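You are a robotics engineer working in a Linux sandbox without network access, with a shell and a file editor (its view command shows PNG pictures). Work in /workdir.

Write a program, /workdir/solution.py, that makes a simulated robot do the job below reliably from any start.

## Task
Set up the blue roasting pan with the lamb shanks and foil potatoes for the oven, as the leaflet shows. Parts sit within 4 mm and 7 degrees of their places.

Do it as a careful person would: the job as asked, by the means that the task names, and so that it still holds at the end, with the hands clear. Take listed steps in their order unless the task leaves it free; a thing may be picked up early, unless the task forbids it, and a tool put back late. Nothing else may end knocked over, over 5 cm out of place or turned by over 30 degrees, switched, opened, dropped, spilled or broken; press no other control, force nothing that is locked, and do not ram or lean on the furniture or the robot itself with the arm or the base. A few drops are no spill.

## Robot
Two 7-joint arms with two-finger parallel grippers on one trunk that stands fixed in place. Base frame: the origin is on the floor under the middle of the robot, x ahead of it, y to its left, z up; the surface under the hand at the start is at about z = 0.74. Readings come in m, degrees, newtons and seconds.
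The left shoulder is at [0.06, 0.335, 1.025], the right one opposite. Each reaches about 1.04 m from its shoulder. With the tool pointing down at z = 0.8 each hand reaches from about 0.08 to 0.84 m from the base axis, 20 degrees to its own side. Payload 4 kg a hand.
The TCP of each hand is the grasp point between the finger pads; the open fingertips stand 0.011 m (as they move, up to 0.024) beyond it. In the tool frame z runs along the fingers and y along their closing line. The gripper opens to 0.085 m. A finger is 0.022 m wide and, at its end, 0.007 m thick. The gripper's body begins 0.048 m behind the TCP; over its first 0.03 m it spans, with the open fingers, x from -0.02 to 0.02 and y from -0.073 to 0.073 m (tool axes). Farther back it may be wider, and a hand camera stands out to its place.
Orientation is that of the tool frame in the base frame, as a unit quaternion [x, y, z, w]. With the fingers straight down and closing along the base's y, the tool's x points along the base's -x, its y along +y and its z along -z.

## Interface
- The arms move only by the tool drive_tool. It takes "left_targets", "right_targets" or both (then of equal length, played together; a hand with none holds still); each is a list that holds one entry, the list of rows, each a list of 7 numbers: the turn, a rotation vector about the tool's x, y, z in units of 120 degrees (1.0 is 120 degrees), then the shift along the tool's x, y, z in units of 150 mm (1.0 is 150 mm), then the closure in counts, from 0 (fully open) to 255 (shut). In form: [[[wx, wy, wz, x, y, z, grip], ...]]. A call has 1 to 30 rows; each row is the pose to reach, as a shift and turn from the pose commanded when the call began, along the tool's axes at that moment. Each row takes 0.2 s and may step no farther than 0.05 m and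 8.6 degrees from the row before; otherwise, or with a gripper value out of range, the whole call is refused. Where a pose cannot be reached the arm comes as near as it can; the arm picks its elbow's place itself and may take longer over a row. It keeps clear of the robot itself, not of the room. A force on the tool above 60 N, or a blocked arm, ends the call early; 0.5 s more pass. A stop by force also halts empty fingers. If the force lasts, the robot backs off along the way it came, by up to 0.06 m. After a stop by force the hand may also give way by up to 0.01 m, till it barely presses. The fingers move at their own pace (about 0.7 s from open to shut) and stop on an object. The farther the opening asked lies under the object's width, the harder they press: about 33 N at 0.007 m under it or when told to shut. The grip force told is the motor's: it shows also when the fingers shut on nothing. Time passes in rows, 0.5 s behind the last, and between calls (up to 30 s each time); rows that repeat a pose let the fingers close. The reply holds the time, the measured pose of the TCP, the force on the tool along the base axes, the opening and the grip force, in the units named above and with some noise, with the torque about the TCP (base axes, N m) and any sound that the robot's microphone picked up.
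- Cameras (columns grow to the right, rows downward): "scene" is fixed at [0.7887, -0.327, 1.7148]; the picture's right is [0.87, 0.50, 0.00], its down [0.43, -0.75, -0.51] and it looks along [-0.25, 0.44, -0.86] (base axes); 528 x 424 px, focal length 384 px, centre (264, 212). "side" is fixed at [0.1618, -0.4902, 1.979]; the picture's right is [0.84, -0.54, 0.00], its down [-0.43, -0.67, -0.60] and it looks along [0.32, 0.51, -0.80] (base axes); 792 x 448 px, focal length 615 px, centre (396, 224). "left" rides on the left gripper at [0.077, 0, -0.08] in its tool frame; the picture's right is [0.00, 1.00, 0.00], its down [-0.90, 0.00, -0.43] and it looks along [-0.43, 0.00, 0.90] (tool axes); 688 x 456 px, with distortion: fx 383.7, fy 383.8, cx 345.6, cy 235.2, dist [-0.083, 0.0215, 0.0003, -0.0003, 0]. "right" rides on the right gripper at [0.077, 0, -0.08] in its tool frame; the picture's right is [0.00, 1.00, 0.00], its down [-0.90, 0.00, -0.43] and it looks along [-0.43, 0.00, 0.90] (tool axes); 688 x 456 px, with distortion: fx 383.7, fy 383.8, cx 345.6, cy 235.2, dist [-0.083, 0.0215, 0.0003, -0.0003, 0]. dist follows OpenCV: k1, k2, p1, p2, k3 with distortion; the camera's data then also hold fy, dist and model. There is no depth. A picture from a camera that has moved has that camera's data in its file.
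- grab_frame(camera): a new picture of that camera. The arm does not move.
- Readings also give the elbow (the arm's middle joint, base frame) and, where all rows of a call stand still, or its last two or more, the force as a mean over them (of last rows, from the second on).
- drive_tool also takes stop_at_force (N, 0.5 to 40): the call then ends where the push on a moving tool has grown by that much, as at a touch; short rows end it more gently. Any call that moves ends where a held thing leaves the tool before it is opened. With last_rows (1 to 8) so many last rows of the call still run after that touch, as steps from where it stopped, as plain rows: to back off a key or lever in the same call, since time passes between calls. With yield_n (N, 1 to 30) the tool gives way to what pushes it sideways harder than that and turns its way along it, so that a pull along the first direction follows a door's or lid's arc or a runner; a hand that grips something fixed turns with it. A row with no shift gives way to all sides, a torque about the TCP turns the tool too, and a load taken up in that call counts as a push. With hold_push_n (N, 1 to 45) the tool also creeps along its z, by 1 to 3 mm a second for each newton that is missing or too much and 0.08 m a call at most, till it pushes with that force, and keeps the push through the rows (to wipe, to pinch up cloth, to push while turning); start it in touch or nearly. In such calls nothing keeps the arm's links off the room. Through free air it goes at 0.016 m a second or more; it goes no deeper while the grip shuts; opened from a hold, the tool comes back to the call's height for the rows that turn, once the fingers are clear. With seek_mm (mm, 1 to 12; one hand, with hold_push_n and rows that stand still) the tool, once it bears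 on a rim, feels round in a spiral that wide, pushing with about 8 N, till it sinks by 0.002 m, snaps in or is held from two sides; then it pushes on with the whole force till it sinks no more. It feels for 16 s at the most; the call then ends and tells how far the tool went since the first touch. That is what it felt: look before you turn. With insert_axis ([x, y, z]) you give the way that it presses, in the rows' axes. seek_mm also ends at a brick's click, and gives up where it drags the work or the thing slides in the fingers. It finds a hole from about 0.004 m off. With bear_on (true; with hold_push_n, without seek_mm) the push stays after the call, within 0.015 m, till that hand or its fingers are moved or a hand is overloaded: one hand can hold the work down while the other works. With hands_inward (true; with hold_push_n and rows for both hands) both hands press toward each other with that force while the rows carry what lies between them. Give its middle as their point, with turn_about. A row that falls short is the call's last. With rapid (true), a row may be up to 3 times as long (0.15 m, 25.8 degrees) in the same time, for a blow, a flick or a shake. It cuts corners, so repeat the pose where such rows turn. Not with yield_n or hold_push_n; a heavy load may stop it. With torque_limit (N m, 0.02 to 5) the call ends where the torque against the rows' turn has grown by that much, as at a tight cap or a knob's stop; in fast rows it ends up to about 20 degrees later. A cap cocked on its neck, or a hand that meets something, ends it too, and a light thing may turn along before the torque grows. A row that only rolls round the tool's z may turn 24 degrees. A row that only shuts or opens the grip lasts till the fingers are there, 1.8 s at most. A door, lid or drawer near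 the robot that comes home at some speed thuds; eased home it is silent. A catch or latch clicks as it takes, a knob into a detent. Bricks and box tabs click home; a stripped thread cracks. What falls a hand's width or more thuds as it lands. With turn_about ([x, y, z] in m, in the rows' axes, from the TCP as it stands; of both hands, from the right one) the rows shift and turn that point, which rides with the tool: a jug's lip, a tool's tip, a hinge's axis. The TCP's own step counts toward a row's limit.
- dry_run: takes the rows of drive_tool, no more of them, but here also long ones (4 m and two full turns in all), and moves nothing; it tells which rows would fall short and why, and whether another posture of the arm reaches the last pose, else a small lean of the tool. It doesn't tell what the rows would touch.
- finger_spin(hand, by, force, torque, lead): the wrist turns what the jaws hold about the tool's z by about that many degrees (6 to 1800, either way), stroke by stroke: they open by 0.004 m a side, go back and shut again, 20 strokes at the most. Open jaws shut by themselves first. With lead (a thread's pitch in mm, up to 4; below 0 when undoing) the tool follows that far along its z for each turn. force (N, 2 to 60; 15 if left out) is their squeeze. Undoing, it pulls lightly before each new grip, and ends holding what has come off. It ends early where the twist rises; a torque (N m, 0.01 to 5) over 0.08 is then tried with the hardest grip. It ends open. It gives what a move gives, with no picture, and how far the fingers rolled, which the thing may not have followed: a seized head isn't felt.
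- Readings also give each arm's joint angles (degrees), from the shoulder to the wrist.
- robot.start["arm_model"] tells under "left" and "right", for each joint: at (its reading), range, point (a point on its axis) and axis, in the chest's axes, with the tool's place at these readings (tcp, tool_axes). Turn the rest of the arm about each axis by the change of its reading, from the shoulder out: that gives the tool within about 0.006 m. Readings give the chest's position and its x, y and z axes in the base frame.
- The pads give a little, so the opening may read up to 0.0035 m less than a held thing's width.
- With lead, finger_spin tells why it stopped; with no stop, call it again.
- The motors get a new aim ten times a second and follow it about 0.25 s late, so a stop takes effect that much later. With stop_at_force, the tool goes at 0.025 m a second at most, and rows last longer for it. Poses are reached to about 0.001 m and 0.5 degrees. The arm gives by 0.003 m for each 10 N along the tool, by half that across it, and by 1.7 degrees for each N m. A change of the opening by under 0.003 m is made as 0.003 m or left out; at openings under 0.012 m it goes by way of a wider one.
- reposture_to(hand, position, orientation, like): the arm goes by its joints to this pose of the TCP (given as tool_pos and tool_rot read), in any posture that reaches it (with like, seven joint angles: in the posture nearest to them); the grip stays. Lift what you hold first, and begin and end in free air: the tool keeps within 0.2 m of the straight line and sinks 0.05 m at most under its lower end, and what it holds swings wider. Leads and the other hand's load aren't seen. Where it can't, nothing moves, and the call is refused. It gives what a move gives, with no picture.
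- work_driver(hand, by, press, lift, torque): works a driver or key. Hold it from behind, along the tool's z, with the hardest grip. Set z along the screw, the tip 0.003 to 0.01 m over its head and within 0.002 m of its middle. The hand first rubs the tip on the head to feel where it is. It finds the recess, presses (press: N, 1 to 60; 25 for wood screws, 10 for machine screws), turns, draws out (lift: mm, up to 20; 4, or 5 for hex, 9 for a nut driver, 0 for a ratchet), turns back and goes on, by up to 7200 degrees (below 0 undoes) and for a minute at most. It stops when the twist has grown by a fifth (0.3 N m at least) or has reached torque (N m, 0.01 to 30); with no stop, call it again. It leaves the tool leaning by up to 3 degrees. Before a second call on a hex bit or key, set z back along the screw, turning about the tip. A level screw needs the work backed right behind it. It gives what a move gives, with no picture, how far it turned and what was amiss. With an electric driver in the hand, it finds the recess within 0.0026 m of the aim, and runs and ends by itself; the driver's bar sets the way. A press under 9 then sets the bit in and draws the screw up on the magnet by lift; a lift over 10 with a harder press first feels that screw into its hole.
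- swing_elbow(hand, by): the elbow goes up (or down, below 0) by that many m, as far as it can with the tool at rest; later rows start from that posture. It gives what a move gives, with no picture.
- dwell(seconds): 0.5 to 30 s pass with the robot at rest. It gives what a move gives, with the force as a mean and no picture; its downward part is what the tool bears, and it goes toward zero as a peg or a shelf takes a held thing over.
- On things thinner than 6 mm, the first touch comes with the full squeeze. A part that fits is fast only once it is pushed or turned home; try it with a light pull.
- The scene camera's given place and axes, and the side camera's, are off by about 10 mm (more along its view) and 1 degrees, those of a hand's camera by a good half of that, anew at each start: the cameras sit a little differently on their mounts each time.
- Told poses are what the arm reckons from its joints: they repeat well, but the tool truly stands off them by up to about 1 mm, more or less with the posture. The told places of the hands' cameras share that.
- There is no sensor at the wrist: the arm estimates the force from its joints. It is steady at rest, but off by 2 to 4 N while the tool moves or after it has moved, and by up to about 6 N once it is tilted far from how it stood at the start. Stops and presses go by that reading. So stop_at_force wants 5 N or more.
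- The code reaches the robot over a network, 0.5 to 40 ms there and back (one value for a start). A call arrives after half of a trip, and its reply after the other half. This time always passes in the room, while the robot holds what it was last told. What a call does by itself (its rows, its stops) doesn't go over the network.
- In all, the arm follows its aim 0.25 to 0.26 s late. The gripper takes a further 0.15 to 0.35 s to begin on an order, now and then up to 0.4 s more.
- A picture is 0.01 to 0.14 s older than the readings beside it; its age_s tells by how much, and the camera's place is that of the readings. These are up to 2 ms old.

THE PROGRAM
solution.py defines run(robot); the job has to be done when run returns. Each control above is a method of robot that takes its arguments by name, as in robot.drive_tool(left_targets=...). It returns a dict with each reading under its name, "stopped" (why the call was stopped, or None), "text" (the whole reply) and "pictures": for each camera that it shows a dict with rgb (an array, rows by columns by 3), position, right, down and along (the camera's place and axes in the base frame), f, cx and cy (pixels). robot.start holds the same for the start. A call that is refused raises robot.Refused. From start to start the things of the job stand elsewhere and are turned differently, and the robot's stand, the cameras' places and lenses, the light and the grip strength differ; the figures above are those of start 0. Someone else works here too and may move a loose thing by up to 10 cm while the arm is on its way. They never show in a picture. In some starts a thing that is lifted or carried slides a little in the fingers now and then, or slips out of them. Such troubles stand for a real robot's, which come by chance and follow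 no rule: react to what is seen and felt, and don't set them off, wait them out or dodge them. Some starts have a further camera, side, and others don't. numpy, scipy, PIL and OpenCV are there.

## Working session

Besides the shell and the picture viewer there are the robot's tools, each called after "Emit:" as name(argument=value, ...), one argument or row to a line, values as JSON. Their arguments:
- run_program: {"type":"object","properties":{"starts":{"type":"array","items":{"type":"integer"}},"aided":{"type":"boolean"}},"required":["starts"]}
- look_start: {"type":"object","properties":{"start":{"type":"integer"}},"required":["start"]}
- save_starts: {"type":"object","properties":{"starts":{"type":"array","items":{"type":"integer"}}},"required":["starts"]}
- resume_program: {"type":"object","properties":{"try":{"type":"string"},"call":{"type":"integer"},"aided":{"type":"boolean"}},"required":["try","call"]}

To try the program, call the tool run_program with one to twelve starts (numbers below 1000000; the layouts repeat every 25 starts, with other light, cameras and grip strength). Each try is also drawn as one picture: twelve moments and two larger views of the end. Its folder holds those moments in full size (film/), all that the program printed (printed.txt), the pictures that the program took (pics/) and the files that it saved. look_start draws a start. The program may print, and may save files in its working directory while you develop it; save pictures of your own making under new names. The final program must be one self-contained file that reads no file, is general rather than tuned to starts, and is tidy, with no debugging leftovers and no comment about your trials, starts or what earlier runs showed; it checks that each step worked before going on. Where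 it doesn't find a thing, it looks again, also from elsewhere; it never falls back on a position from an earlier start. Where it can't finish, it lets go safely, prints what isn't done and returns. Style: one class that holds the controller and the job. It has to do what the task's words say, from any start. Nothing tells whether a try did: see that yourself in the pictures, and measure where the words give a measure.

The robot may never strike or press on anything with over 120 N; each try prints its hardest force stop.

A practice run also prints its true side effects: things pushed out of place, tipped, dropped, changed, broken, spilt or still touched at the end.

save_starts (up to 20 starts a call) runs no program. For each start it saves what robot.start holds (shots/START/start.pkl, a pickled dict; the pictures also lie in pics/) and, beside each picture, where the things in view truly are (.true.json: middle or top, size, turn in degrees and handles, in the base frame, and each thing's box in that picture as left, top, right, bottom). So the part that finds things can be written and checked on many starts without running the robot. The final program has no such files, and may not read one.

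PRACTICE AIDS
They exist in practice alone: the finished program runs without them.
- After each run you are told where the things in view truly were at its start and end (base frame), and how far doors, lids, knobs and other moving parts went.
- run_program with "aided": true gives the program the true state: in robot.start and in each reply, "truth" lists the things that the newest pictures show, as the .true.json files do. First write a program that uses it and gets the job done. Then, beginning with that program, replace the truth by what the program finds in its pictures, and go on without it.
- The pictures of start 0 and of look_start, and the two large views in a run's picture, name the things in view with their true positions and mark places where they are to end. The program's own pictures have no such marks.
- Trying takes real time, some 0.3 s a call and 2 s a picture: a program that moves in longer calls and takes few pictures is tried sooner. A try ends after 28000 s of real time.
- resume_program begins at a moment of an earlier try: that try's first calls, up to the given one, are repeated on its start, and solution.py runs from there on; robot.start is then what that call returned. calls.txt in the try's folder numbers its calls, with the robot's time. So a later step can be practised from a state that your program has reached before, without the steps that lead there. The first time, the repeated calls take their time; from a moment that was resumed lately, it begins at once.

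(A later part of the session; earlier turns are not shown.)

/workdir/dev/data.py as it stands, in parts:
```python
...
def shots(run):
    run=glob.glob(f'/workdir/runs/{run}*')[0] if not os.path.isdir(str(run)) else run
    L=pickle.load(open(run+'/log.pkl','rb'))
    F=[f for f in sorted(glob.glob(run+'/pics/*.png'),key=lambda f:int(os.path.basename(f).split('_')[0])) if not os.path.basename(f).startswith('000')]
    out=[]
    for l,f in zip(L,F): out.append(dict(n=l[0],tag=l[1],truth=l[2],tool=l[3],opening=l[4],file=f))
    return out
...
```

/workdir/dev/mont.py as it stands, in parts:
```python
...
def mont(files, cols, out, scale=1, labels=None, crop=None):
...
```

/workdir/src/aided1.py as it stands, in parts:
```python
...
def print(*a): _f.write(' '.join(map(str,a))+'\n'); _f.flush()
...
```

```bash
cd /workdir; for s in 1 2; do echo "=== $s"; cat runs/008_start$s/dev.txt | cut -c1-220 | head -120; done
```

```text
=== 1
14.9 [1.5, 7.0, 2.9, 94.6, -0.9, 63.4, 1.4] [-11.6, -1.0, 5.9, 101.3, 0.0, 79.7, 17.6]
divider pitch 0 ok True grip 0.0028 35.0 [3.7, 45.6, 10.0, 91.8, -10.3, 43.3, -71.3]
   grip t=51.7 err [-0.5 -0.8 -0.2] yaw 0 tilt 0 open 0.0028
   lift t=53.2 err [-0.5 -0.7 -0.2] yaw 0 tilt 0 open 0.0028
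   above t=56.1 err [-0.4 -0.1  0.1] yaw 0 tilt 0 open 0.0028
   set True [-0.1 -0.1  0.3] [-2.4, 1.3, 0.6] [-1.4, 64.2, -7.8, 47.6, 7.6, 68.6, -4.7]
   set t=60.4 err [-1.  0.  0.] yaw 0 tilt 0 open 0.0028
   open t=61.6 err [-1.  0.  0.] yaw 0 tilt 0 open 0.02
   END t=65.1 err [-1.  0.  0.] yaw 0 tilt 0 open 0.0852
unreachable rest
rack pitch -40 ok True grip 0.0176 39.5 [16.0, 76.5, -24.5, 33.1, 26.4, 33.4, -2.5]
   grip t=80.6 err [ 0.1 -0.3 -2.4] yaw 0 tilt 0 open 0.0176
   lift t=82.9 err [-0.5 -0.2 -2.5] yaw 0 tilt 0 open 0.0176
   above t=89.4 err [-0.1 -0.8 -2.3] yaw 0 tilt 0 open 0.0176
   set True [ 0.1 -0.7  0.5] [0.0, 0.3, -3.3] [36.9, 63.5, 26.1, 63.9, 20.7, 53.4, -97.7]
   set t=94.5 err [ 0. -1.  0.] yaw 0 tilt 0 open 0.0176
   open t=95.8 err [0. 0. 0.] yaw 0 tilt 0 open 0.0396
   END t=101.7 err [0. 0. 0.] yaw 0 tilt 0 open 0.0852
shank pitch 0 ok True grip 0.0552 39.0 [-19.2, 71.0, -4.8, 33.9, 22.9, 64.5, 29.1]
   grip t=112.3 err [ 0.2 -0.4  1. ] yaw 0 tilt 0 open 0.0552
   lift t=114.4 err [ 0.2 -0.7  0.8] yaw 0 tilt 0 open 0.0552
   above t=116.7 err [ 0.5 -0.7  2.3] yaw 0 tilt 2 open 0.0552
   set True [-0.2 -0.2  1.4] [0.7, -0.7, 0.9] [1.4, 62.4, 0.0, 54.5, 22.3, 65.1, -11.2]
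   set t=121.7 err [0. 0. 1.] yaw 0 tilt 2 open 0.0552
   open t=124.0 err [-2. -1.  0.] yaw 0 tilt 0 open 0.0604
   END t=127.8 err [-2. -2.  0.] yaw 0 tilt 0 open 0.0852
shank pitch 0 ok True grip 0.0524 39.6 [-25.4, 37.3, 4.4, 109.9, -4.9, 33.0, -39.8]
   grip t=138.6 err [ 0.6 -0.3 -0.5] yaw 0 tilt 0 open 0.0524
      ! 78 stopped in row 4 (left hand): the held thing left the tool; the commanded pose is now the measured one
   lift t=139.9 err [ -1.7   1.1 -80.3] yaw 0 tilt 0 open 0.0376
   above t=142.6 err [ -1.8  63.8 -65. ] yaw 0 tilt 0 open 0.0
DROP carry {'name': 'lamb shank', 'centre': [0.728, 0.422, 0.774], 'size': [0.159, 0.058, 0.058], 'yaw': 0.0, 'tilt': 0, 'foot_top_z': [0.745, 0.803]}
shank pitch 0 ok False grip 0.0416 39.8 [-11.2, 62.6, -9.5, 46.5, 8.8, 71.1, 4.2]
   grip t=151.8 err [ -0.7   0.  -20.4] yaw 0 tilt 0 open 0.0416
      ! 89 stopped in row 4 (left hand): the held thing left the tool; the commanded pose is now the measured one
   lift t=153.1 err [  7.9   0.1 -72.9] yaw 1 tilt 0 open 0.0
DROP at lift {'name': 'lamb shank', 'centre': [0.736, 0.423, 0.774], 'size': [0.159, 0.058, 0.058], 'yaw': 1.0, 'tilt': 0, 'foot_top_z': [0.745, 0.803]}
shank pitch 0 ok False grip 0.0408 39.2 [-10.5, 63.9, -8.2, 43.5, 8.0, 72.7, 3.4]
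   grip t=162.2 err [ -2.2   0.7 -20.4] yaw 1 tilt 0 open 0.0408
      ! 97 stopped in row 4 (left hand): the held thing left the tool; the commanded pose is now the measured one
   lift t=163.3 err [  4.2  -0.5 -75.3] yaw 2 tilt 0 open 0.0228
DROP at lift {'name': 'lamb shank', 'centre': [0.741, 0.422, 0.774], 'size': [0.159, 0.058, 0.058], 'yaw': 3.0, 'tilt': 0, 'foot_top_z': [0.745, 0.803]}
shank pitch 0 ok False grip 0.042 38.7 [-10.0, 64.8, -7.1, 41.3, 6.7, 74.0, 2.1]
   grip t=172.7 err [ -0.9  -0.4 -20.1] yaw 0 tilt 0 open 0.042
      ! 105 stopped in row 4 (left hand): the held thing left the tool; the commanded pose is now the measured one
   lift t=173.9 err [  7.    2.  -71.3] yaw 2 tilt 0 open 0.0
DROP at lift {'name': 'lamb shank', 'centre': [0.748, 0.425, 0.774], 'size': [0.159, 0.058, 0.058], 'yaw': 5.0, 'tilt': 0, 'foot_top_z': [0.745, 0.803]}
potato pitch -5 ok True grip 0.0496 39.9 [-28.9, 49.0, -26.4, 97.1, 4.5, 49.7, 46.4]
   grip t=185.4 err [-0.5 -0.3 -0.2] yaw 1 tilt 0 open 0.0496
   lift t=186.8 err [-1.3 -0.6 -0.3] yaw 1 tilt 0 open 0.0496
   above t=190.3 err [-0.6 -1.1 -0.6] yaw 0 tilt 1 open 0.0496
   set True [ 1. -0.  1.] [-1.1, 1.1, -1.0] [-3.1, 69.4, -14.4, 39.8, -7.0, 65.5, 0.4]
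   set t=195.4 err [ 0. -1.  0.] yaw -1 tilt 1 open 0.0496
   open t=196.9 err [ 0. -1.  0.] yaw -2 tilt 0 open 0.0544
   END t=200.9 err [ 0. -1.  0.] yaw -2 tilt 0 open 0.0844
potato pitch 0 ok True grip 0.0508 38.8 [14.2, 52.9, -30.4, 89.0, 11.1, 56.7, 34.9]
   grip t=211.2 err [ 0.2 -0.4 -0.7] yaw 0 tilt 1 open 0.0508
   lift t=212.7 err [ 0.8 -0.6 -0.9] yaw -1 tilt 2 open 0.0504
   above t=216.4 err [ 0.6 -0.6 -0.5] yaw 0 tilt 2 open 0.0504
   set True [ 0.4 -0.   0.8] [-0.4, 3.3, 2.0] [-5.6, 59.2, -14.6, 64.0, -9.5, 57.2, 3.2]
   set t=220.7 err [ 1. -1.  0.] yaw 0 tilt 2 open 0.0504
   open t=222.5 err [ 1. -0.  0.] yaw 0 tilt 0 open 0.0544
   END t=226.3 err [ 1. -0.  0.] yaw 0 tilt 0 open 0.0844
potato pitch -5 ok True grip 0.052 39.0 [-7.9, 43.3, -28.0, 106.6, 24.0, 35.9, 68.1]
   grip t=236.0 err [-0.5  0.2  1. ] yaw 0 tilt 1 open 0.052
   lift t=237.5 err [-0.3  0.5  0.4] yaw 0 tilt 1 open 0.052
   above t=241.4 err [-0.5 -0.2  1. ] yaw -1 tilt 0 open 0.052
   set True [-0.3 -0.5 -0.7] [-2.0, 1.8, -1.8] [4.2, 68.0, -1.9, 37.9, 2.2, 69.2, -5.7]
   set t=245.7 err [0. 0. 0.] yaw 0 tilt 1 open 0.052
   open t=247.2 err [-1.  0.  0.] yaw 0 tilt 0 open 0.0544
   END t=251.0 err [-1.  0.  0.] yaw 0 tilt 0 open 0.0844
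potato moved at hover [-0.058  0.012  0.   ]
potato pitch 0 ok True grip 0.052 39.6 [28.8, 49.9, 2.1, 81.1, -2.1, 49.1, -42.0]
   grip t=265.3 err [ 0.  -0.3 -0.4] yaw 0 tilt 0 open 0.052
   lift t=266.6 err [-0.9  0.5 -1. ] yaw 0 tilt 1 open 0.052
   above t=268.9 err [-0.  -0.1  1. ] yaw 0 tilt 2 open 0.0516
   set True [ 0.  -0.7 -0.3] [-1.4, 1.3, -0.8] [4.7, 56.9, -1.4, 63.2, 1.2, 59.9, -6.0]
   set t=273.3 err [ 0. -1.  0.] yaw -1 tilt 2 open 0.0516
   open t=274.7 err [ 0. -1.  0.] yaw -1 tilt 0 open 0.0544
   END t=278.1 err [ 0. -1.  0.] yaw -1 tilt 0 open 0.0844
=== 2
14.3 [-1.7, 7.3, -1.0, 94.3, 0.1, 63.6, 0.6] [-3.5, -1.3, 13.6, 101.5, 0.4, 79.5, 17.2]
divider pitch 0 ok True grip 0.0029 33.3 [-19.9, 34.8, -5.2, 119.2, 6.4, 26.4, -7.3]
   grip t=49.3 err [-1.2  0.5  0.2] yaw 0 tilt 0 open 0.0029
   lift t=50.9 err [-0.5 -0.4  0.3] yaw 0 tilt 0 open 0.0029
   above t=53.3 err [-0.7  0.3  0.2] yaw 0 tilt 0 open 0.0029
   set True [-0.5 -0.2 -0.4] [-0.1, 0.7, 4.3] [-12.5, 57.9, -10.4, 62.7, 10.2, 60.2, 1.5]
   set t=57.7 err [-1.  0.  0.] yaw 0 tilt 0 open 0.0029
   open t=58.8 err [-1.  0.  0.] yaw 0 tilt 0 open 0.0198
   END t=63.0 err [-1.  0.  0.] yaw 0 tilt 0 open 0.0851
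rest pitch 0 ok True grip 0.0038 34.2 [-55.2, 49.6, -11.7, 82.1, 11.7, 49.3, 37.7]
   grip t=74.3 err [0. 0. 0.] yaw 0 tilt 0 open 0.0038
   lift t=75.8 err [0.2 0.  0.5] yaw 0 tilt 0 open 0.0038
   above t=79.3 err [0.5 0.2 0.4] yaw 0 tilt 1 open 0.0038
   set True [ 0.2 -0.1  0.2] [0.6, -0.4, 1.1] [-10.2, 65.8, 11.1, 42.3, -10.5, 72.2, -71.8]
   set t=83.7 err [0. 0. 0.] yaw 0 tilt 0 open 0.0038
   open t=84.8 err [0. 0. 0.] yaw 0 tilt 0 open 0.0198
   END t=90.2 err [0. 0. 0.] yaw 0 tilt 0 open 0.0845
rack pitch -20 ok True grip 0.0176 37.4 [15.7, 66.1, -7.9, 44.6, 12.4, 50.4, -12.8]
   grip t=99.9 err [ 0.9 -2.   2.6] yaw 0 tilt 0 open 0.0176
   lift t=101.4 err [ 0.3 -1.6  3.2] yaw 0 tilt 1 open 0.0176
   above t=105.4 err [ 0.5 -2.2  3.1] yaw 0 tilt 0 open 0.0176
   set True [0.5 0.4 0.4] [0.6, -1.6, 2.8] [-29.1, 62.9, -41.7, 65.7, 19.3, 59.2, 77.4]
   set t=110.5 err [0. 1. 0.] yaw 0 tilt 0 open 0.0176
   open t=111.9 err [0. 1. 0.] yaw 0 tilt 0 open 0.0397
   END t=117.1 err [0. 1. 0.] yaw 0 tilt 0 open 0.0845
shank pitch 0 ok True grip 0.055 38.1 [-25.1, 69.8, 1.9, 36.4, 18.4, 67.6, 15.3]
   grip t=126.9 err [ 0.4 -0.1  1.9] yaw 0 tilt 0 open 0.055
   lift t=128.9 err [-0.2 -0.6  1.4] yaw 0 tilt 0 open 0.055
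   above t=131.8 err [ 0.7 -0.5  1.6] yaw -1 tilt 0 open 0.055
   set True [ 0.1  0.1 -0.6] [1.2, -0.9, -2.8] [-7.2, 56.7, 1.6, 67.7, 22.8, 55.0, -5.1]
   set t=137.2 err [ 0. -1.  1.] yaw 0 tilt 0 open 0.055
   open t=138.6 err [ 0. -1.  0.] yaw 0 tilt 0 open 0.0595
   END t=143.0 err [ 0. -1.  0.] yaw 0 tilt 0 open 0.0845
shank moved at hover [-0.008  0.094  0.001]
shank tilted {'name': 'lamb shank', 'centre': [0.41, 0.676, 0.77], 'size': [0.159, 0.058, 0.058], 'yaw': 81.0, 'tilt': 123, 'foot_top_z': [0.73, 0.81]}
potato pitch 0 ok True grip 0.0496 37.3 [-12.1, 45.6, -29.7, 108.1, 1.5, 31.8, 2.6]
   grip t=162.3 err [ 1.  -1.2 -0.2] yaw 0 tilt 0 open 0.0496
      ! 95 stopped in row 5 (left hand): the held thing left the tool; the commanded pose is now the measured one
   lift t=164.0 err [-19.    1.  -80.4] yaw -1 tilt 0 open 0.0381
   above t=166.5 err [ -72.6 -154.5  -73.8] yaw -3 tilt 0 open 0.0
DROP carry {'name': 'foil-wrapped potato', 'centre': [0.655, 0.15, 0.764], 'size': [0.08, 0.052, 0.048], 'yaw': -3.0, 'tilt': 0, 'foot_top_z': [0.74, 0.788]}
potato pitch 0 ok True grip 0.0499 36.0 [-4.7, 59.0, -23.3, 69.5, -0.6, 51.9, -4.1]
   grip t=177.2 err [ 0.8 -1.8 -2.7] yaw 0 tilt 4 open 0.0499
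   lift t=178.5 err [ 1.  -2.1 -3.5] yaw 1 tilt 7 open 0.0493
   above t=180.7 err [ 1.3 -2.5 -3.3] yaw 1 tilt 7 open 0.0493
   set True [-0.2  0.2  0.7] [1.1, 0.0, 3.3] [-15.0, 66.8, -21.8, 47.3, 0.0, 69.3, 5.4]
   set t=185.8 err [-0.  0.  1.] yaw 1 tilt 7 open 0.0493
   open t=186.7 err [-0.  3.  0.] yaw 2 tilt 0 open 0.055
   END t=190.7 err [-0.  4.  0.] yaw 1 tilt 0 open 0.0851
potato pitch 0 ok True grip 0.0496 37.3 [14.4, 62.0, -36.1, 69.5, 17.2, 68.1, 29.0]
   grip t=200.3 err [-0.5 -0.5 -0.1] yaw 0 tilt 0 open 0.0496
   lift t=202.0 err [-0.5 -0.2 -0.6] yaw 0 tilt 1 open 0.0496
      ! 123 heard: thud
      ! 123 stopped in row 6 (left hand): the held thing left the tool; the commanded pose is now the measured one
   above t=203.5 err [ 11.9 -36.9 -80.5] yaw -1 tilt 56 open 0.0205
DROP carry {'name': 'foil-wrapped potato', 'centre': [0.502, 0.06, 0.765], 'size': [0.08, 0.052, 0.048], 'yaw': 128.0, 'tilt': 55, 'foot_top_z': [0.727, 0.804]}
potato pitch 0 ok True grip 0.0496 37.3 [4.7, 56.4, -33.8, 82.6, 11.8, 55.5, 18.3]
   grip t=214.1 err [ 1.1 -0.6 -0.2] yaw 0 tilt 0 open 0.0496
   lift t=216.1 err [0.9 0.  0.2] yaw 0 tilt 0 open 0.0496
   above t=218.9 err [ 0.6 -0.1 -0.2] yaw -1 tilt 1 open 0.0496
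   set True [-0.2  0.3  0.1] [0.4, -1.6, 1.4] [-21.4, 55.9, -24.9, 76.1, 0.6, 52.9, 5.9]
   set t=223.2 err [ 1. -1.  0.] yaw 0 tilt 1 open 0.0496
   open t=224.6 err [ 0. -1.  0.] yaw 0 tilt 0 open 0.0547
   END t=228.2 err [ 0. -1.  0.] yaw 0 tilt 0 open 0.0848
potato pitch 0 ok True grip 0.0518 37.6 [3.8, 36.4, 2.1, 114.2, -2.4, 29.5, -72.3]
   grip t=237.6 err [-0.1 -0.1 -0.4] yaw 0 tilt 0 open 0.0518
      ! 148 stopped in row 4 (left hand): the held thing left the tool; the commanded pose is now the measured one
   lift t=238.8 err [ -5.5   3.1 -80.2] yaw 2 tilt 0 open 0.0365
   above t=242.1 err [ -0.3 -62.  -64.8] yaw 1 tilt 0 open 0.0
DROP carry {'name': 'foil-wrapped potato', 'centre': [0.728, 0.309, 0.773], 'size': [0.08, 0.052, 0.048], 'yaw': 1.0, 'tilt': 0, 'foot_top_z': [0.749, 0.796]}
potato pitch 0 ok False grip 0.0 27.6 [-2.9, 62.1, -13.7, 46.8, 12.8, 71.3, -8.6]
   grip t=251.6 err [ -1.5   0.1 -31.2] yaw -10 tilt 0 open 0.0
      ! 159 stopped in row 3 (left hand): the held thing left the tool; the commanded pose is now the measured one
   lift t=252.6 err [  5.7  -2.3 -60.5] yaw -10 tilt 0 open 0.0
DROP at lift {'name': 'foil-wrapped potato', 'centre': [0.731, 0.308, 0.773], 'size': [0.08, 0.052, 0.048], 'yaw': -9.0, 'tilt': 0, 'foot_top_z': [0.749, 0.796]}
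potato pitch 0 ok False grip 0.0 27.8 [-3.9, 63.1, -16.8, 45.1, 15.4, 72.8, 0.4]
   grip t=262.0 err [ -1.4   0.4 -31. ] yaw -19 tilt 0 open 0.0
      ! 167 stopped in row 3 (left hand): the held thing left the tool; the commanded pose is now the measured one
   lift t=263.0 err [  2.7   2.7 -63.3] yaw -19 tilt 0 open 0.0
DROP at lift {'name': 'foil-wrapped potato', 'centre': [0.733, 0.309, 0.773], 'size': [0.08, 0.052, 0.048], 'yaw': -28.0, 'tilt': 0, 'foot_top_z': [0.749, 0.796]}
potato pitch 0 ok False grip 0.0 27.8 [-4.5, 63.7, -19.3, 44.3, 18.0, 73.4, 18.5]
   grip t=273.1 err [ -1.   -0.2 -31.3] yaw -10 tilt 0 open 0.0
      ! 175 stopped in row 3 (left hand): the held thing left the tool; the commanded pose is now the measured one
   lift t=274.1 err [  3.8   2.  -63.6] yaw -10 tilt 0 open 0.0
DROP at lift {'name': 'foil-wrapped potato', 'centre': [0.736, 0.309, 0.773], 'size': [0.08, 0.052, 0.048], 'yaw': -38.0, 'tilt': 0, 'foot_top_z': [0.749, 0.796]}
potato pitch 0 ok False grip 0.0 27.4 [-4.0, 49.2, -12.5, 75.3, 11.4, 56.4, -10.7]
   grip t=285.2 err [ -1.7  -0.2 -31.1] yaw -17 tilt 0 open 0.0
      ! 183 stopped in row 3 (left hand): the held thing left the tool; the commanded pose is now the measured one
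   lift t=286.1 err [  3.6  -0.7 -63.1] yaw -18 tilt 0 open 0.0
DROP at lift {'name': 'foil-wrapped potato', 'centre': [0.633, 0.303, 0.773], 'size': [0.08, 0.052, 0.048], 'yaw': 162.0, 'tilt': 0, 'foot_top_z': [0.749, 0.796]}
potato pitch 0 ok False grip 0.0 27.5 [-5.9, 49.5, -16.0, 75.6, 14.7, 56.1, 5.2]
   grip t=294.9 err [ -2.2   0.  -31.2] yaw -22 tilt 0 open 0.0
      ! 191 stopped in row 3 (left hand): the held thing left the tool; the commanded pose is now the measured one
   lift t=295.8 err [  4.1   1.  -62.9] yaw -22 tilt 0 open 0.0
DROP at lift {'name': 'foil-wrapped potato', 'centre': [0.635, 0.304, 0.773], 'size': [0.08, 0.052, 0.048], 'yaw': 140.0, 'tilt': 0, 'foot_top_z': [0.749, 0.796]}
potato pitch 0 ok False grip 0.0 27.7 [-8.3, 50.3, -20.5, 75.3, 18.8, 56.7, 24.6]
   grip t=305.4 err [ -1.9  -0.2 -31.2] yaw -8 tilt 0 open 0.0
      ! 199 stopped in row 3 (left hand): the held thing left the tool; the commanded pose is now the measured one
   lift t=306.5 err [  2.1   5.4 -63.3] yaw -7 tilt 0 open 0.0
DROP at lift {'name': 'foil-wrapped potato', 'centre': [0.638, 0.307, 0.773], 'size': [0.08, 0.052, 0.048], 'yaw': 133.0, 'tilt': 0, 'foot_top_z': [0.749, 0.796]}
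potato pitch 0 ok False grip 0.0 28.0 [-8.5, 51.0, -21.1, 73.9, 19.3, 58.1, 31.5]
   grip t=316.7 err [ -0.7   0.1 -31.4] yaw -1 tilt 0 open 0.0
      ! 207 stopped in row 3 (left hand): the held thing left the tool; the commanded pose is now the measured one
   lift t=317.8 err [  2.7   1.4 -67.4] yaw -1 tilt 0 open 0.0
DROP at lift {'name': 'foil-wrapped potato', 'centre': [0.639, 0.307, 0.773], 'size': [0.08, 0.052, 0.048], 'yaw': 132.0, 'tilt': 0, 'foot_top_z': [0.749, 0.797]}
```

```bash
cd /workdir; for s in 3 7 10 13 14 15 21 22; do echo "=== $s"; grep -E "DROP|moved|lost|!|unreach|tilted|skip|False" runs/008_start$s/dev.txt | cut -c1-170 | head -12;  grep -E "above|END" runs/008_start$s/dev.txt | awk '{ $2=""; print }' | cut -c1-60 | sed 's/open.*//' | paste - - ; done
```

```text
=== 3
      ! 32 stopped in row 1 (left hand): the held thing left the tool; the commanded pose is now the measured one
   set False [ 0.6  0.3 37.3] [-1.1, 1.1, -0.9] [-3.7, 54.7, -11.1, 61.9, 10.0, 64.2, -7.3]
above  err [-1.7 -0.8 -0.9] yaw 0 tilt 0 	END  err [0. 0. 0.] yaw 0 tilt 0 
above  err [ 0.6 -0.1 -0.4] yaw 0 tilt 0 	END  err [1. 0. 0.] yaw 0 tilt 0 
above  err [ 0.3 -0.5 1.3] yaw 0 tilt 0 	END  err [0. 0. 0.] yaw 0 tilt 0 
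above  err [ 0.2 -0.7 1.5] yaw 0 tilt 0 	END  err [ 1. -2. 0.] yaw 0 tilt 0 
above  err [-0.6 -0.7 -0.9] yaw 1 tilt 0 	END  err [-1. 0. 0.] yaw 0 tilt 0 
above  err [ 0.3 -2.7 -3.4] yaw 0 tilt 7 	END  err [-0. 3. 0.] yaw 1 tilt 0 
above  err [ 0.6 -1.1 -1.1] yaw 0 tilt 0 	END  err [ 1. -1. 0.] yaw 0 tilt 0 
above  err [-0.6 -0.8 0.8] yaw 0 tilt 3 	END  err [-0. -1. 0.] yaw 0 tilt 0 
above  err [-0. -0.6 -0.3] yaw -1 tilt 1 	END  err [ 0. -2. 0.] yaw -1 tilt 0 
=== 7
unreachable shank
potato moved at hover [0.003 0.06  0.   ]
above  err [-0.3 -0.4 -0.6] yaw 0 tilt 0 	END  err [0. 0. 0.] yaw 0 tilt 0 
above  err [ 0.6 0.6 -0.8] yaw 0 tilt 0 	END  err [1. 0. 0.] yaw 0 tilt 0 
above  err [-1.4 0.3 -0.2] yaw -1 tilt 0 	END  err [-1. 0. 0.] yaw 0 tilt 0 
above  err [ 0. 0.1 -0.8] yaw 0 tilt 1 	END  err [-1. 0. 0.] yaw 0 tilt 0 
above  err [ 0.1 -1.7 -3.5] yaw 0 tilt 8 	END  err [-0. 4. 0.] yaw 0 tilt 0 
above  err [ 0.9 -1.9 -3.4] yaw 1 tilt 8 	END  err [0. 4. 0.] yaw 0 tilt 0 
above  err [ 1.2 0.5 -0.8] yaw 1 tilt 1 	END  err [1. 0. 0.] yaw 0 tilt 0 
above  err [-0.3 -0.1 -1.4] yaw 0 tilt 0 	END  err [0. 0. 0.] yaw 0 tilt 0 
=== 10
DROP at lift {'name': 'pan divider', 'centre': [0.421, 0.352, 0.767], 'size': [0.016, 0.202, 0.044], 'yaw': -87.0, 'tilt': 0, 'foot_top_z': [0.745, 0.789]}
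      ! 51 stopped in row 5 (left hand): the held thing left the tool; the commanded pose is now the measured one
DROP at lift {'name': 'bone rest', 'centre': [0.469, 0.426, 0.761], 'size': [0.116, 0.024, 0.042], 'yaw': -37.0, 'tilt': 0, 'foot_top_z': [0.74, 0.782]}
shank pitch 0 ok False grip 0.0552 22.4 [-22.5, 65.0, -1.5, 46.0, 22.7, 64.5, 8.7]
above  err [ 0.9 -0.1 -1.3] yaw 0 tilt 0 	END  err [1. 0. 0.] yaw 0 tilt 0 
above  err [ 1.1 -0.4 -3.9] yaw 0 tilt 0 	END  err [0. 0. 0.] yaw 0 tilt 0 
above  err [ 0.1 -1.6 2.9] yaw 0 tilt 0 	END  err [0. 0. 0.] yaw 1 tilt 0 
above  err [-0.1 2.6 -7.2] yaw 0 tilt 3 	END  err [0. 2. 0.] yaw 1 tilt 0 
above  err [ 0.5 0.5 -1.1] yaw 0 tilt 0 	END  err [-1. 0. 0.] yaw 0 tilt 0 
above  err [-0.6 -1.5 -3.2] yaw 1 tilt 7 	END  err [-0. 4. 0.] yaw 1 tilt 0 
above  err [-0. 0.2 0.4] yaw 0 tilt 1 	END  err [1. 0. 0.] yaw 0 tilt 0 
above  err [-0. 0.4 -0.4] yaw 0 tilt 1 	END  err [-0. 0. 0.] yaw 0 tilt 0 
above  err [-0.5 0.1 -0.4] yaw 0 tilt 0 	END  err [0. 0. 0.] yaw 0 tilt 0 
=== 13
      ! 43 stopped in row 4 (left hand): the held thing left the tool; the commanded pose is now the measured one
DROP at lift {'name': 'bone rest', 'centre': [0.375, 0.598, 0.761], 'size': [0.116, 0.024, 0.042], 'yaw': 136.0, 'tilt': 0, 'foot_top_z': [0.74, 0.782]}
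skip wall shank
above  err [ 0.7 0.1 -1.1] yaw 0 tilt 0 	END  err [1. 0. 0.] yaw 0 tilt 0 
above  err [0.8 0.6 0.1] yaw 0 tilt 0 	END  err [1. 0. 0.] yaw 0 tilt 0 
above  err [ 0.8 -0.2 2.3] yaw 0 tilt 0 	END  err [0. 0. 0.] yaw 0 tilt 0 
above  err [0.4 0.3 0.1] yaw 0 tilt 0 	END  err [0. 0. 0.] yaw 0 tilt 0 
above  err [-1.9 -1.9 -2. ] yaw -1 tilt 1 	END  err [ 1. -0. 0.] yaw -1 tilt 0 
above  err [-0.6 -0.6 -1. ] yaw 1 tilt 1 	END  err [ 0. -0. 0.] yaw 0 tilt 0 
above  err [ 0.5 -0.5 0. ] yaw 0 tilt 0 	END  err [-0. -1. 0.] yaw 0 tilt 0 
above  err [ 0.3 -0.7 0.2] yaw 0 tilt 0 	END  err [1. 0. 0.] yaw 1 tilt 0 
=== 14
      ! 28 stopped in row 4 (left hand): the held thing left the tool; the commanded pose is now the measured one
DROP at lift {'name': 'pan divider', 'centre': [0.563, 0.418, 0.762], 'size': [0.016, 0.202, 0.044], 'yaw': 172.0, 'tilt': 0, 'foot_top_z': [0.74, 0.784]}
unreachable rest
rack moved at hover [ 0.024 -0.024  0.   ]
   set False [ 0.6 -0.6  9.9] [0.5, 0.9, -1.5] [-33.2, 58.5, -39.9, 78.0, 48.0, 38.7, -19.9]
      ! 122 stopped in row 4 (left hand): the held thing left the tool; the commanded pose is now the measured one
DROP carry {'name': 'foil-wrapped potato', 'centre': [0.778, 0.307, 0.773], 'size': [0.08, 0.052, 0.048], 'yaw': 0.0, 'tilt': 0, 'foot_top_z': [0.749, 0.796]}
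above  err [-0.7 -0.2 0.7] yaw 0 tilt 0 	END  err [0. 0. 0.] yaw 0 tilt 0 
above  err [-0.3 -0. 4.4] yaw -1 tilt 2 	END  err [0. 1. 0.] yaw -1 tilt 0 
above  err [-0.5 1.2 -1.8] yaw -1 tilt 4 	END  err [ 0. -2. 0.] yaw 0 tilt 0 
above  err [ 0.7 -0. 5.1] yaw 0 tilt 9 	END  err [18. -1. 0.] yaw 0 tilt 0 
above  err [ 0.3 -0.4 -0.2] yaw -1 tilt 1 	END  err [0. 2. 0.] yaw 0 tilt 0 
above  err [ 95.8 1.9 -64.2] yaw 0 tilt 0 	above  err [-0.9 -2.7 -5.3] yaw -3 tilt 4 
END  err [0. 1. 0.] yaw -3 tilt 0 	above  err [-0.1 -0.1 -0.6] yaw 0 tilt 0 
END  err [0. 0. 0.] yaw 0 tilt 0 	above  err [-0.3 0.1 -1.6] yaw 0 tilt 1 
END  err [0. 0. 0.] yaw 0 tilt 0 	
=== 15
potato moved at hover [-0.055  0.024  0.   ]
above  err [-0.5 -0. 0.9] yaw 1 tilt 0 	END  err [0. 0. 0.] yaw 0 tilt 0 
above  err [ 0.6 0.5 -1.5] yaw 0 tilt 0 	END  err [0. 0. 0.] yaw 0 tilt 0 
above  err [1.1 0. 1.6] yaw 0 tilt 0 	END  err [2. 0. 0.] yaw 0 tilt 0 
above  err [ 0.8 -0.9 1. ] yaw 0 tilt 0 	END  err [ 0. -2. 0.] yaw 0 tilt 0 
above  err [ 0.3 0.2 -1.3] yaw 0 tilt 0 	END  err [0. 0. 0.] yaw 0 tilt 0 
above  err [ 0.3 -2.2 -2.9] yaw 1 tilt 6 	END  err [-0. 3. 0.] yaw 1 tilt 0 
above  err [ 0.7 -0.6 -0.7] yaw -1 tilt 1 	END  err [ 1. -1. 0.] yaw 0 tilt 0 
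above  err [ 0.8 0.4 -0.2] yaw 0 tilt 0 	END  err [1. 0. 0.] yaw 0 tilt 0 
above  err [-0.2 0.4 -0.4] yaw -1 tilt 0 	END  err [0. 0. 0.] yaw 0 tilt 0 
=== 21
above  err [ 0.5 -0.1 0. ] yaw 0 tilt 0 	END  err [1. 0. 0.] yaw 0 tilt 0 
above  err [ 0.5 -0.3 -0.3] yaw 0 tilt 0 	END  err [0. 0. 0.] yaw 0 tilt 0 
above  err [ 0.3 0.3 -1.6] yaw 0 tilt 0 	END  err [0. 0. 0.] yaw 0 tilt 0 
above  err [-0.6 -0.1 -0.7] yaw 0 tilt 1 	END  err [-1. -3. 0.] yaw 0 tilt 0 
above  err [-1.1 0.1 -0.3] yaw 0 tilt 1 	END  err [-1. 0. 0.] yaw 0 tilt 0 
above  err [ 1.4 -2.4 -3.3] yaw 1 tilt 10 	END  err [-0. 5. 0.] yaw 0 tilt 0 
above  err [-0.1 0.1 0.7] yaw 0 tilt 1 	END  err [0. 0. 0.] yaw 0 tilt 0 
above  err [ 0.8 0.3 -0.4] yaw 0 tilt 1 	END  err [1. 1. 0.] yaw 0 tilt 0 
above  err [0.6 0.2 0.2] yaw 0 tilt 0 	END  err [0. 0. 0.] yaw 0 tilt 0 
=== 22
unreachable rest
   set False [-0.1 -0.8  7.6] [0.1, -1.5, -3.6] [-9.7, 54.3, 7.8, 74.7, 16.2, 32.7, 3.4]
      ! 110 heard: thud
      ! 110 stopped in row 5 (left hand): the held thing left the tool; the commanded pose is now the measured one
above  err [ 0.9 0.2 -3.8] yaw 0 tilt 0 	END  err [0. 0. 0.] yaw 0 tilt 0 
above  err [-0.1 -0.5 -0.6] yaw 0 tilt 1 	END  err [1. 0. 0.] yaw 0 tilt 0 
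above  err [ 0.9 -1.2 2.8] yaw 0 tilt 0 	END  err [0. 8. 0.] yaw 0 tilt 30 
above  err [ 2.1 -0.2 0. ] yaw 1 tilt 0 	END  err [-5. 0. 0.] yaw 0 tilt 0 
above  err [ 0.5 -1.4 -0.7] yaw -2 tilt 2 	END  err [ 0. -2. 0.] yaw -3 tilt 0 
above  err [-24.5 -49.2 -84.3] yaw 8 tilt 69 	END  err [96. -2. 0.] yaw -3 tilt 0 
above  err [-0.4 -0.5 0.5] yaw 1 tilt 0 	END  err [ 1. -0. 0.] yaw 1 tilt 0 
above  err [-0.5 0.1 0.7] yaw 0 tilt 3 	END  err [-1. -1. 0.] yaw 0 tilt 0 
```

```bash
cd /workdir; cat dev/data.py dev/geo.py dev/mont.py; python3 -c "
import sys; sys.path.insert(0,'dev')
from data import *
for s in shots('008_start3'): print(s['n'],s['tag'],end='; ')
"; nproc; free -g; python3 -c "import cv2,scipy,numpy;print(cv2.__version__,scipy.__version__,numpy.__version__)"
```

```text
import pickle,glob,json,numpy as np,os
from PIL import Image
def shots(run):
    run=glob.glob(f'/workdir/runs/{run}*')[0] if not os.path.isdir(str(run)) else run
    L=pickle.load(open(run+'/log.pkl','rb'))
    F=[f for f in sorted(glob.glob(run+'/pics/*.png'),key=lambda f:int(os.path.basename(f).split('_')[0])) if not os.path.basename(f).startswith('000')]
    out=[]
    for l,f in zip(L,F): out.append(dict(n=l[0],tag=l[1],truth=l[2],tool=l[3],opening=l[4],file=f))
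    return out
def pic(s):
    p=json.load(open(s['file'][:-3]+'json')); p['rgb']=np.array(Image.open(s['file']).convert('RGB')); return p
import numpy as np, pickle, cv2, glob
from scipy.spatial.transform import Rotation as Rot
np.set_printoptions(precision=4,suppress=True,linewidth=200)
def load(n):
    return pickle.load(open(glob.glob(f'/workdir/runs/00[34]_start0/{n}.pkl')[0],'rb'))
def pose(p,c=np.zeros(6)):
    R=Rot.from_matrix(np.array([p['right'],p['down'],p['along']]).T).as_matrix()
    return R@Rot.from_rotvec(c[3:6]).as_matrix(), np.array(p['position'])+R@c[:3]
def KD(p): return np.array([[p['f'],0,p['cx']],[0,p['fy'],p['cy']],[0,0,1]]),np.array(p['dist'],float)
def proj(p,X,c):
    R,t=pose(p,c); Y=(np.asarray(X,float).reshape(-1,3)-t)@R; x=Y[:,0]/Y[:,2]; y=Y[:,1]/Y[:,2]
    k1,k2,p1,p2,k3=p['dist']; r=x*x+y*y; g=1+k1*r+k2*r*r
    o=c[6:8] if len(c)>6 else (0,0)
    return np.c_[p['f']*(x*g+2*p1*x*y+p2*(r+2*x*x))+p['cx']+o[0],p['fy']*(y*g+p1*(r+2*y*y)+2*p2*x*y)+p['cy']+o[1]]
def rays(p,uv,c):
    K,D=KD(p); R,t=pose(p,c)
    n=cv2.undistortPointsIter(np.array(uv,float).reshape(-1,1,2),K,D,None,None,(3,30,1e-9)).reshape(-1,2)
    d=np.c_[n,np.ones(len(n))]@R.T; return t,d/np.linalg.norm(d,axis=1)[:,None]
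def plane(p,c,O,U,V,w,h,res):
    u,v=np.meshgrid((np.arange(w)-w/2)*res,(np.arange(h)-h/2)*res)
    X=np.array(O)+u.reshape(-1,1)*np.array(U)+v.reshape(-1,1)*np.array(V)
    q=proj(p,X,c).reshape(h,w,2).astype(np.float32)
    return cv2.remap(p['rgb'],q[...,0],q[...,1],cv2.INTER_CUBIC)
def grid(im,res,step=0.01,gain=1.0):
    im=np.clip(im.astype(float)*gain,0,255).astype(np.uint8); h,w=im.shape[:2]; o=im.copy()
    for k in range(-60,61):
        x=int(round(w/2+k*step/res)); y=int(round(h/2+k*step/res))
        if 0<=x<w: cv2.line(o,(x,0),(x,h),(0,255,0),1); cv2.putText(im,str(int(round(k*step*1000))),(x+2,12),0,0.4,(255,255,0),1)
        if 0<=y<h: cv2.line(o,(0,y),(w,y),(0,255,0),1); cv2.putText(im,str(int(round(k*step*1000))),(2,y-2),0,0.4,(255,255,0),1)
    m=(o[...,1]==255)&(o[...,0]==0); im[m]=(0.65*im[m]+0.35*o[m]).astype(np.uint8); return im
import sys, numpy as np
from PIL import Image, ImageDraw
def mont(files, cols, out, scale=1, labels=None, crop=None):
    ims=[f if isinstance(f,Image.Image) else Image.fromarray(f) if isinstance(f,np.ndarray) else Image.open(f).convert('RGB') for f in files]
    if crop: ims=[i.crop(crop) for i in ims]
    ims=[i.resize((int(i.width*scale),int(i.height*scale)),Image.LANCZOS) for i in ims]
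    w=max(i.width for i in ims);h=max(i.height for i in ims)
    rows=(len(ims)+cols-1)//cols
    M=Image.new('RGB',(w*cols,h*rows))
    for k,i in enumerate(ims):
        M.paste(i,((k%cols)*w,(k//cols)*h))
        if labels: ImageDraw.Draw(M).text(((k%cols)*w+3,(k//cols)*h+3),str(labels[k]),fill=(255,255,0))
    M.save(out)
4 survey; 6 survey; 8 survey; 10 survey; 12 survey; 14 pan; 16 pan; 19 pan; 21 pan; 23 look divider; 25 hover divider; 30 above divider; 36 check divider; 38 look rest; 40 hover rest; 45 above rest; 51 check rest; 53 look rack; 55 hover rack; 60 above rack; 66 check rack; 68 look shank; 70 hover shank; 75 above shank; 81 check shank; 83 look shank; 85 hover shank; 90 above shank; 96 check shank; 98 look potato; 100 hover potato; 105 above potato; 112 check potato; 114 look potato; 116 hover potato; 121 above potato; 127 check potato; 129 look potato; 131 hover potato; 136 above potato; 142 check potato; 144 look potato; 146 hover potato; 151 above potato; 157 check potato; 159 final; 2
               total        used        free      shared  buff/cache   available
Mem:               3           0           3           0           0           3
Swap:              0           0           0
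4.12.0 1.16.1 2.3.5
```

```bash
cd /workdir; python3 -c "
import sys; sys.path.insert(0,'dev')
from data import *; from mont import mont
S=shots('008_start3')
mont([s['file'] for s in S[:9]],3,'view/a.png',0.8,[s['tag'] for s in S[:9]])
mont([s['file'] for s in S[9:21]],4,'view/b.png',0.7,[s['tag'] for s in S[9:21]])
mont([s['file'] for s in S[21:33]],4,'view/c.png',0.7,[s['tag'] for s in S[21:33]])
"
```

```text
(no output)
```

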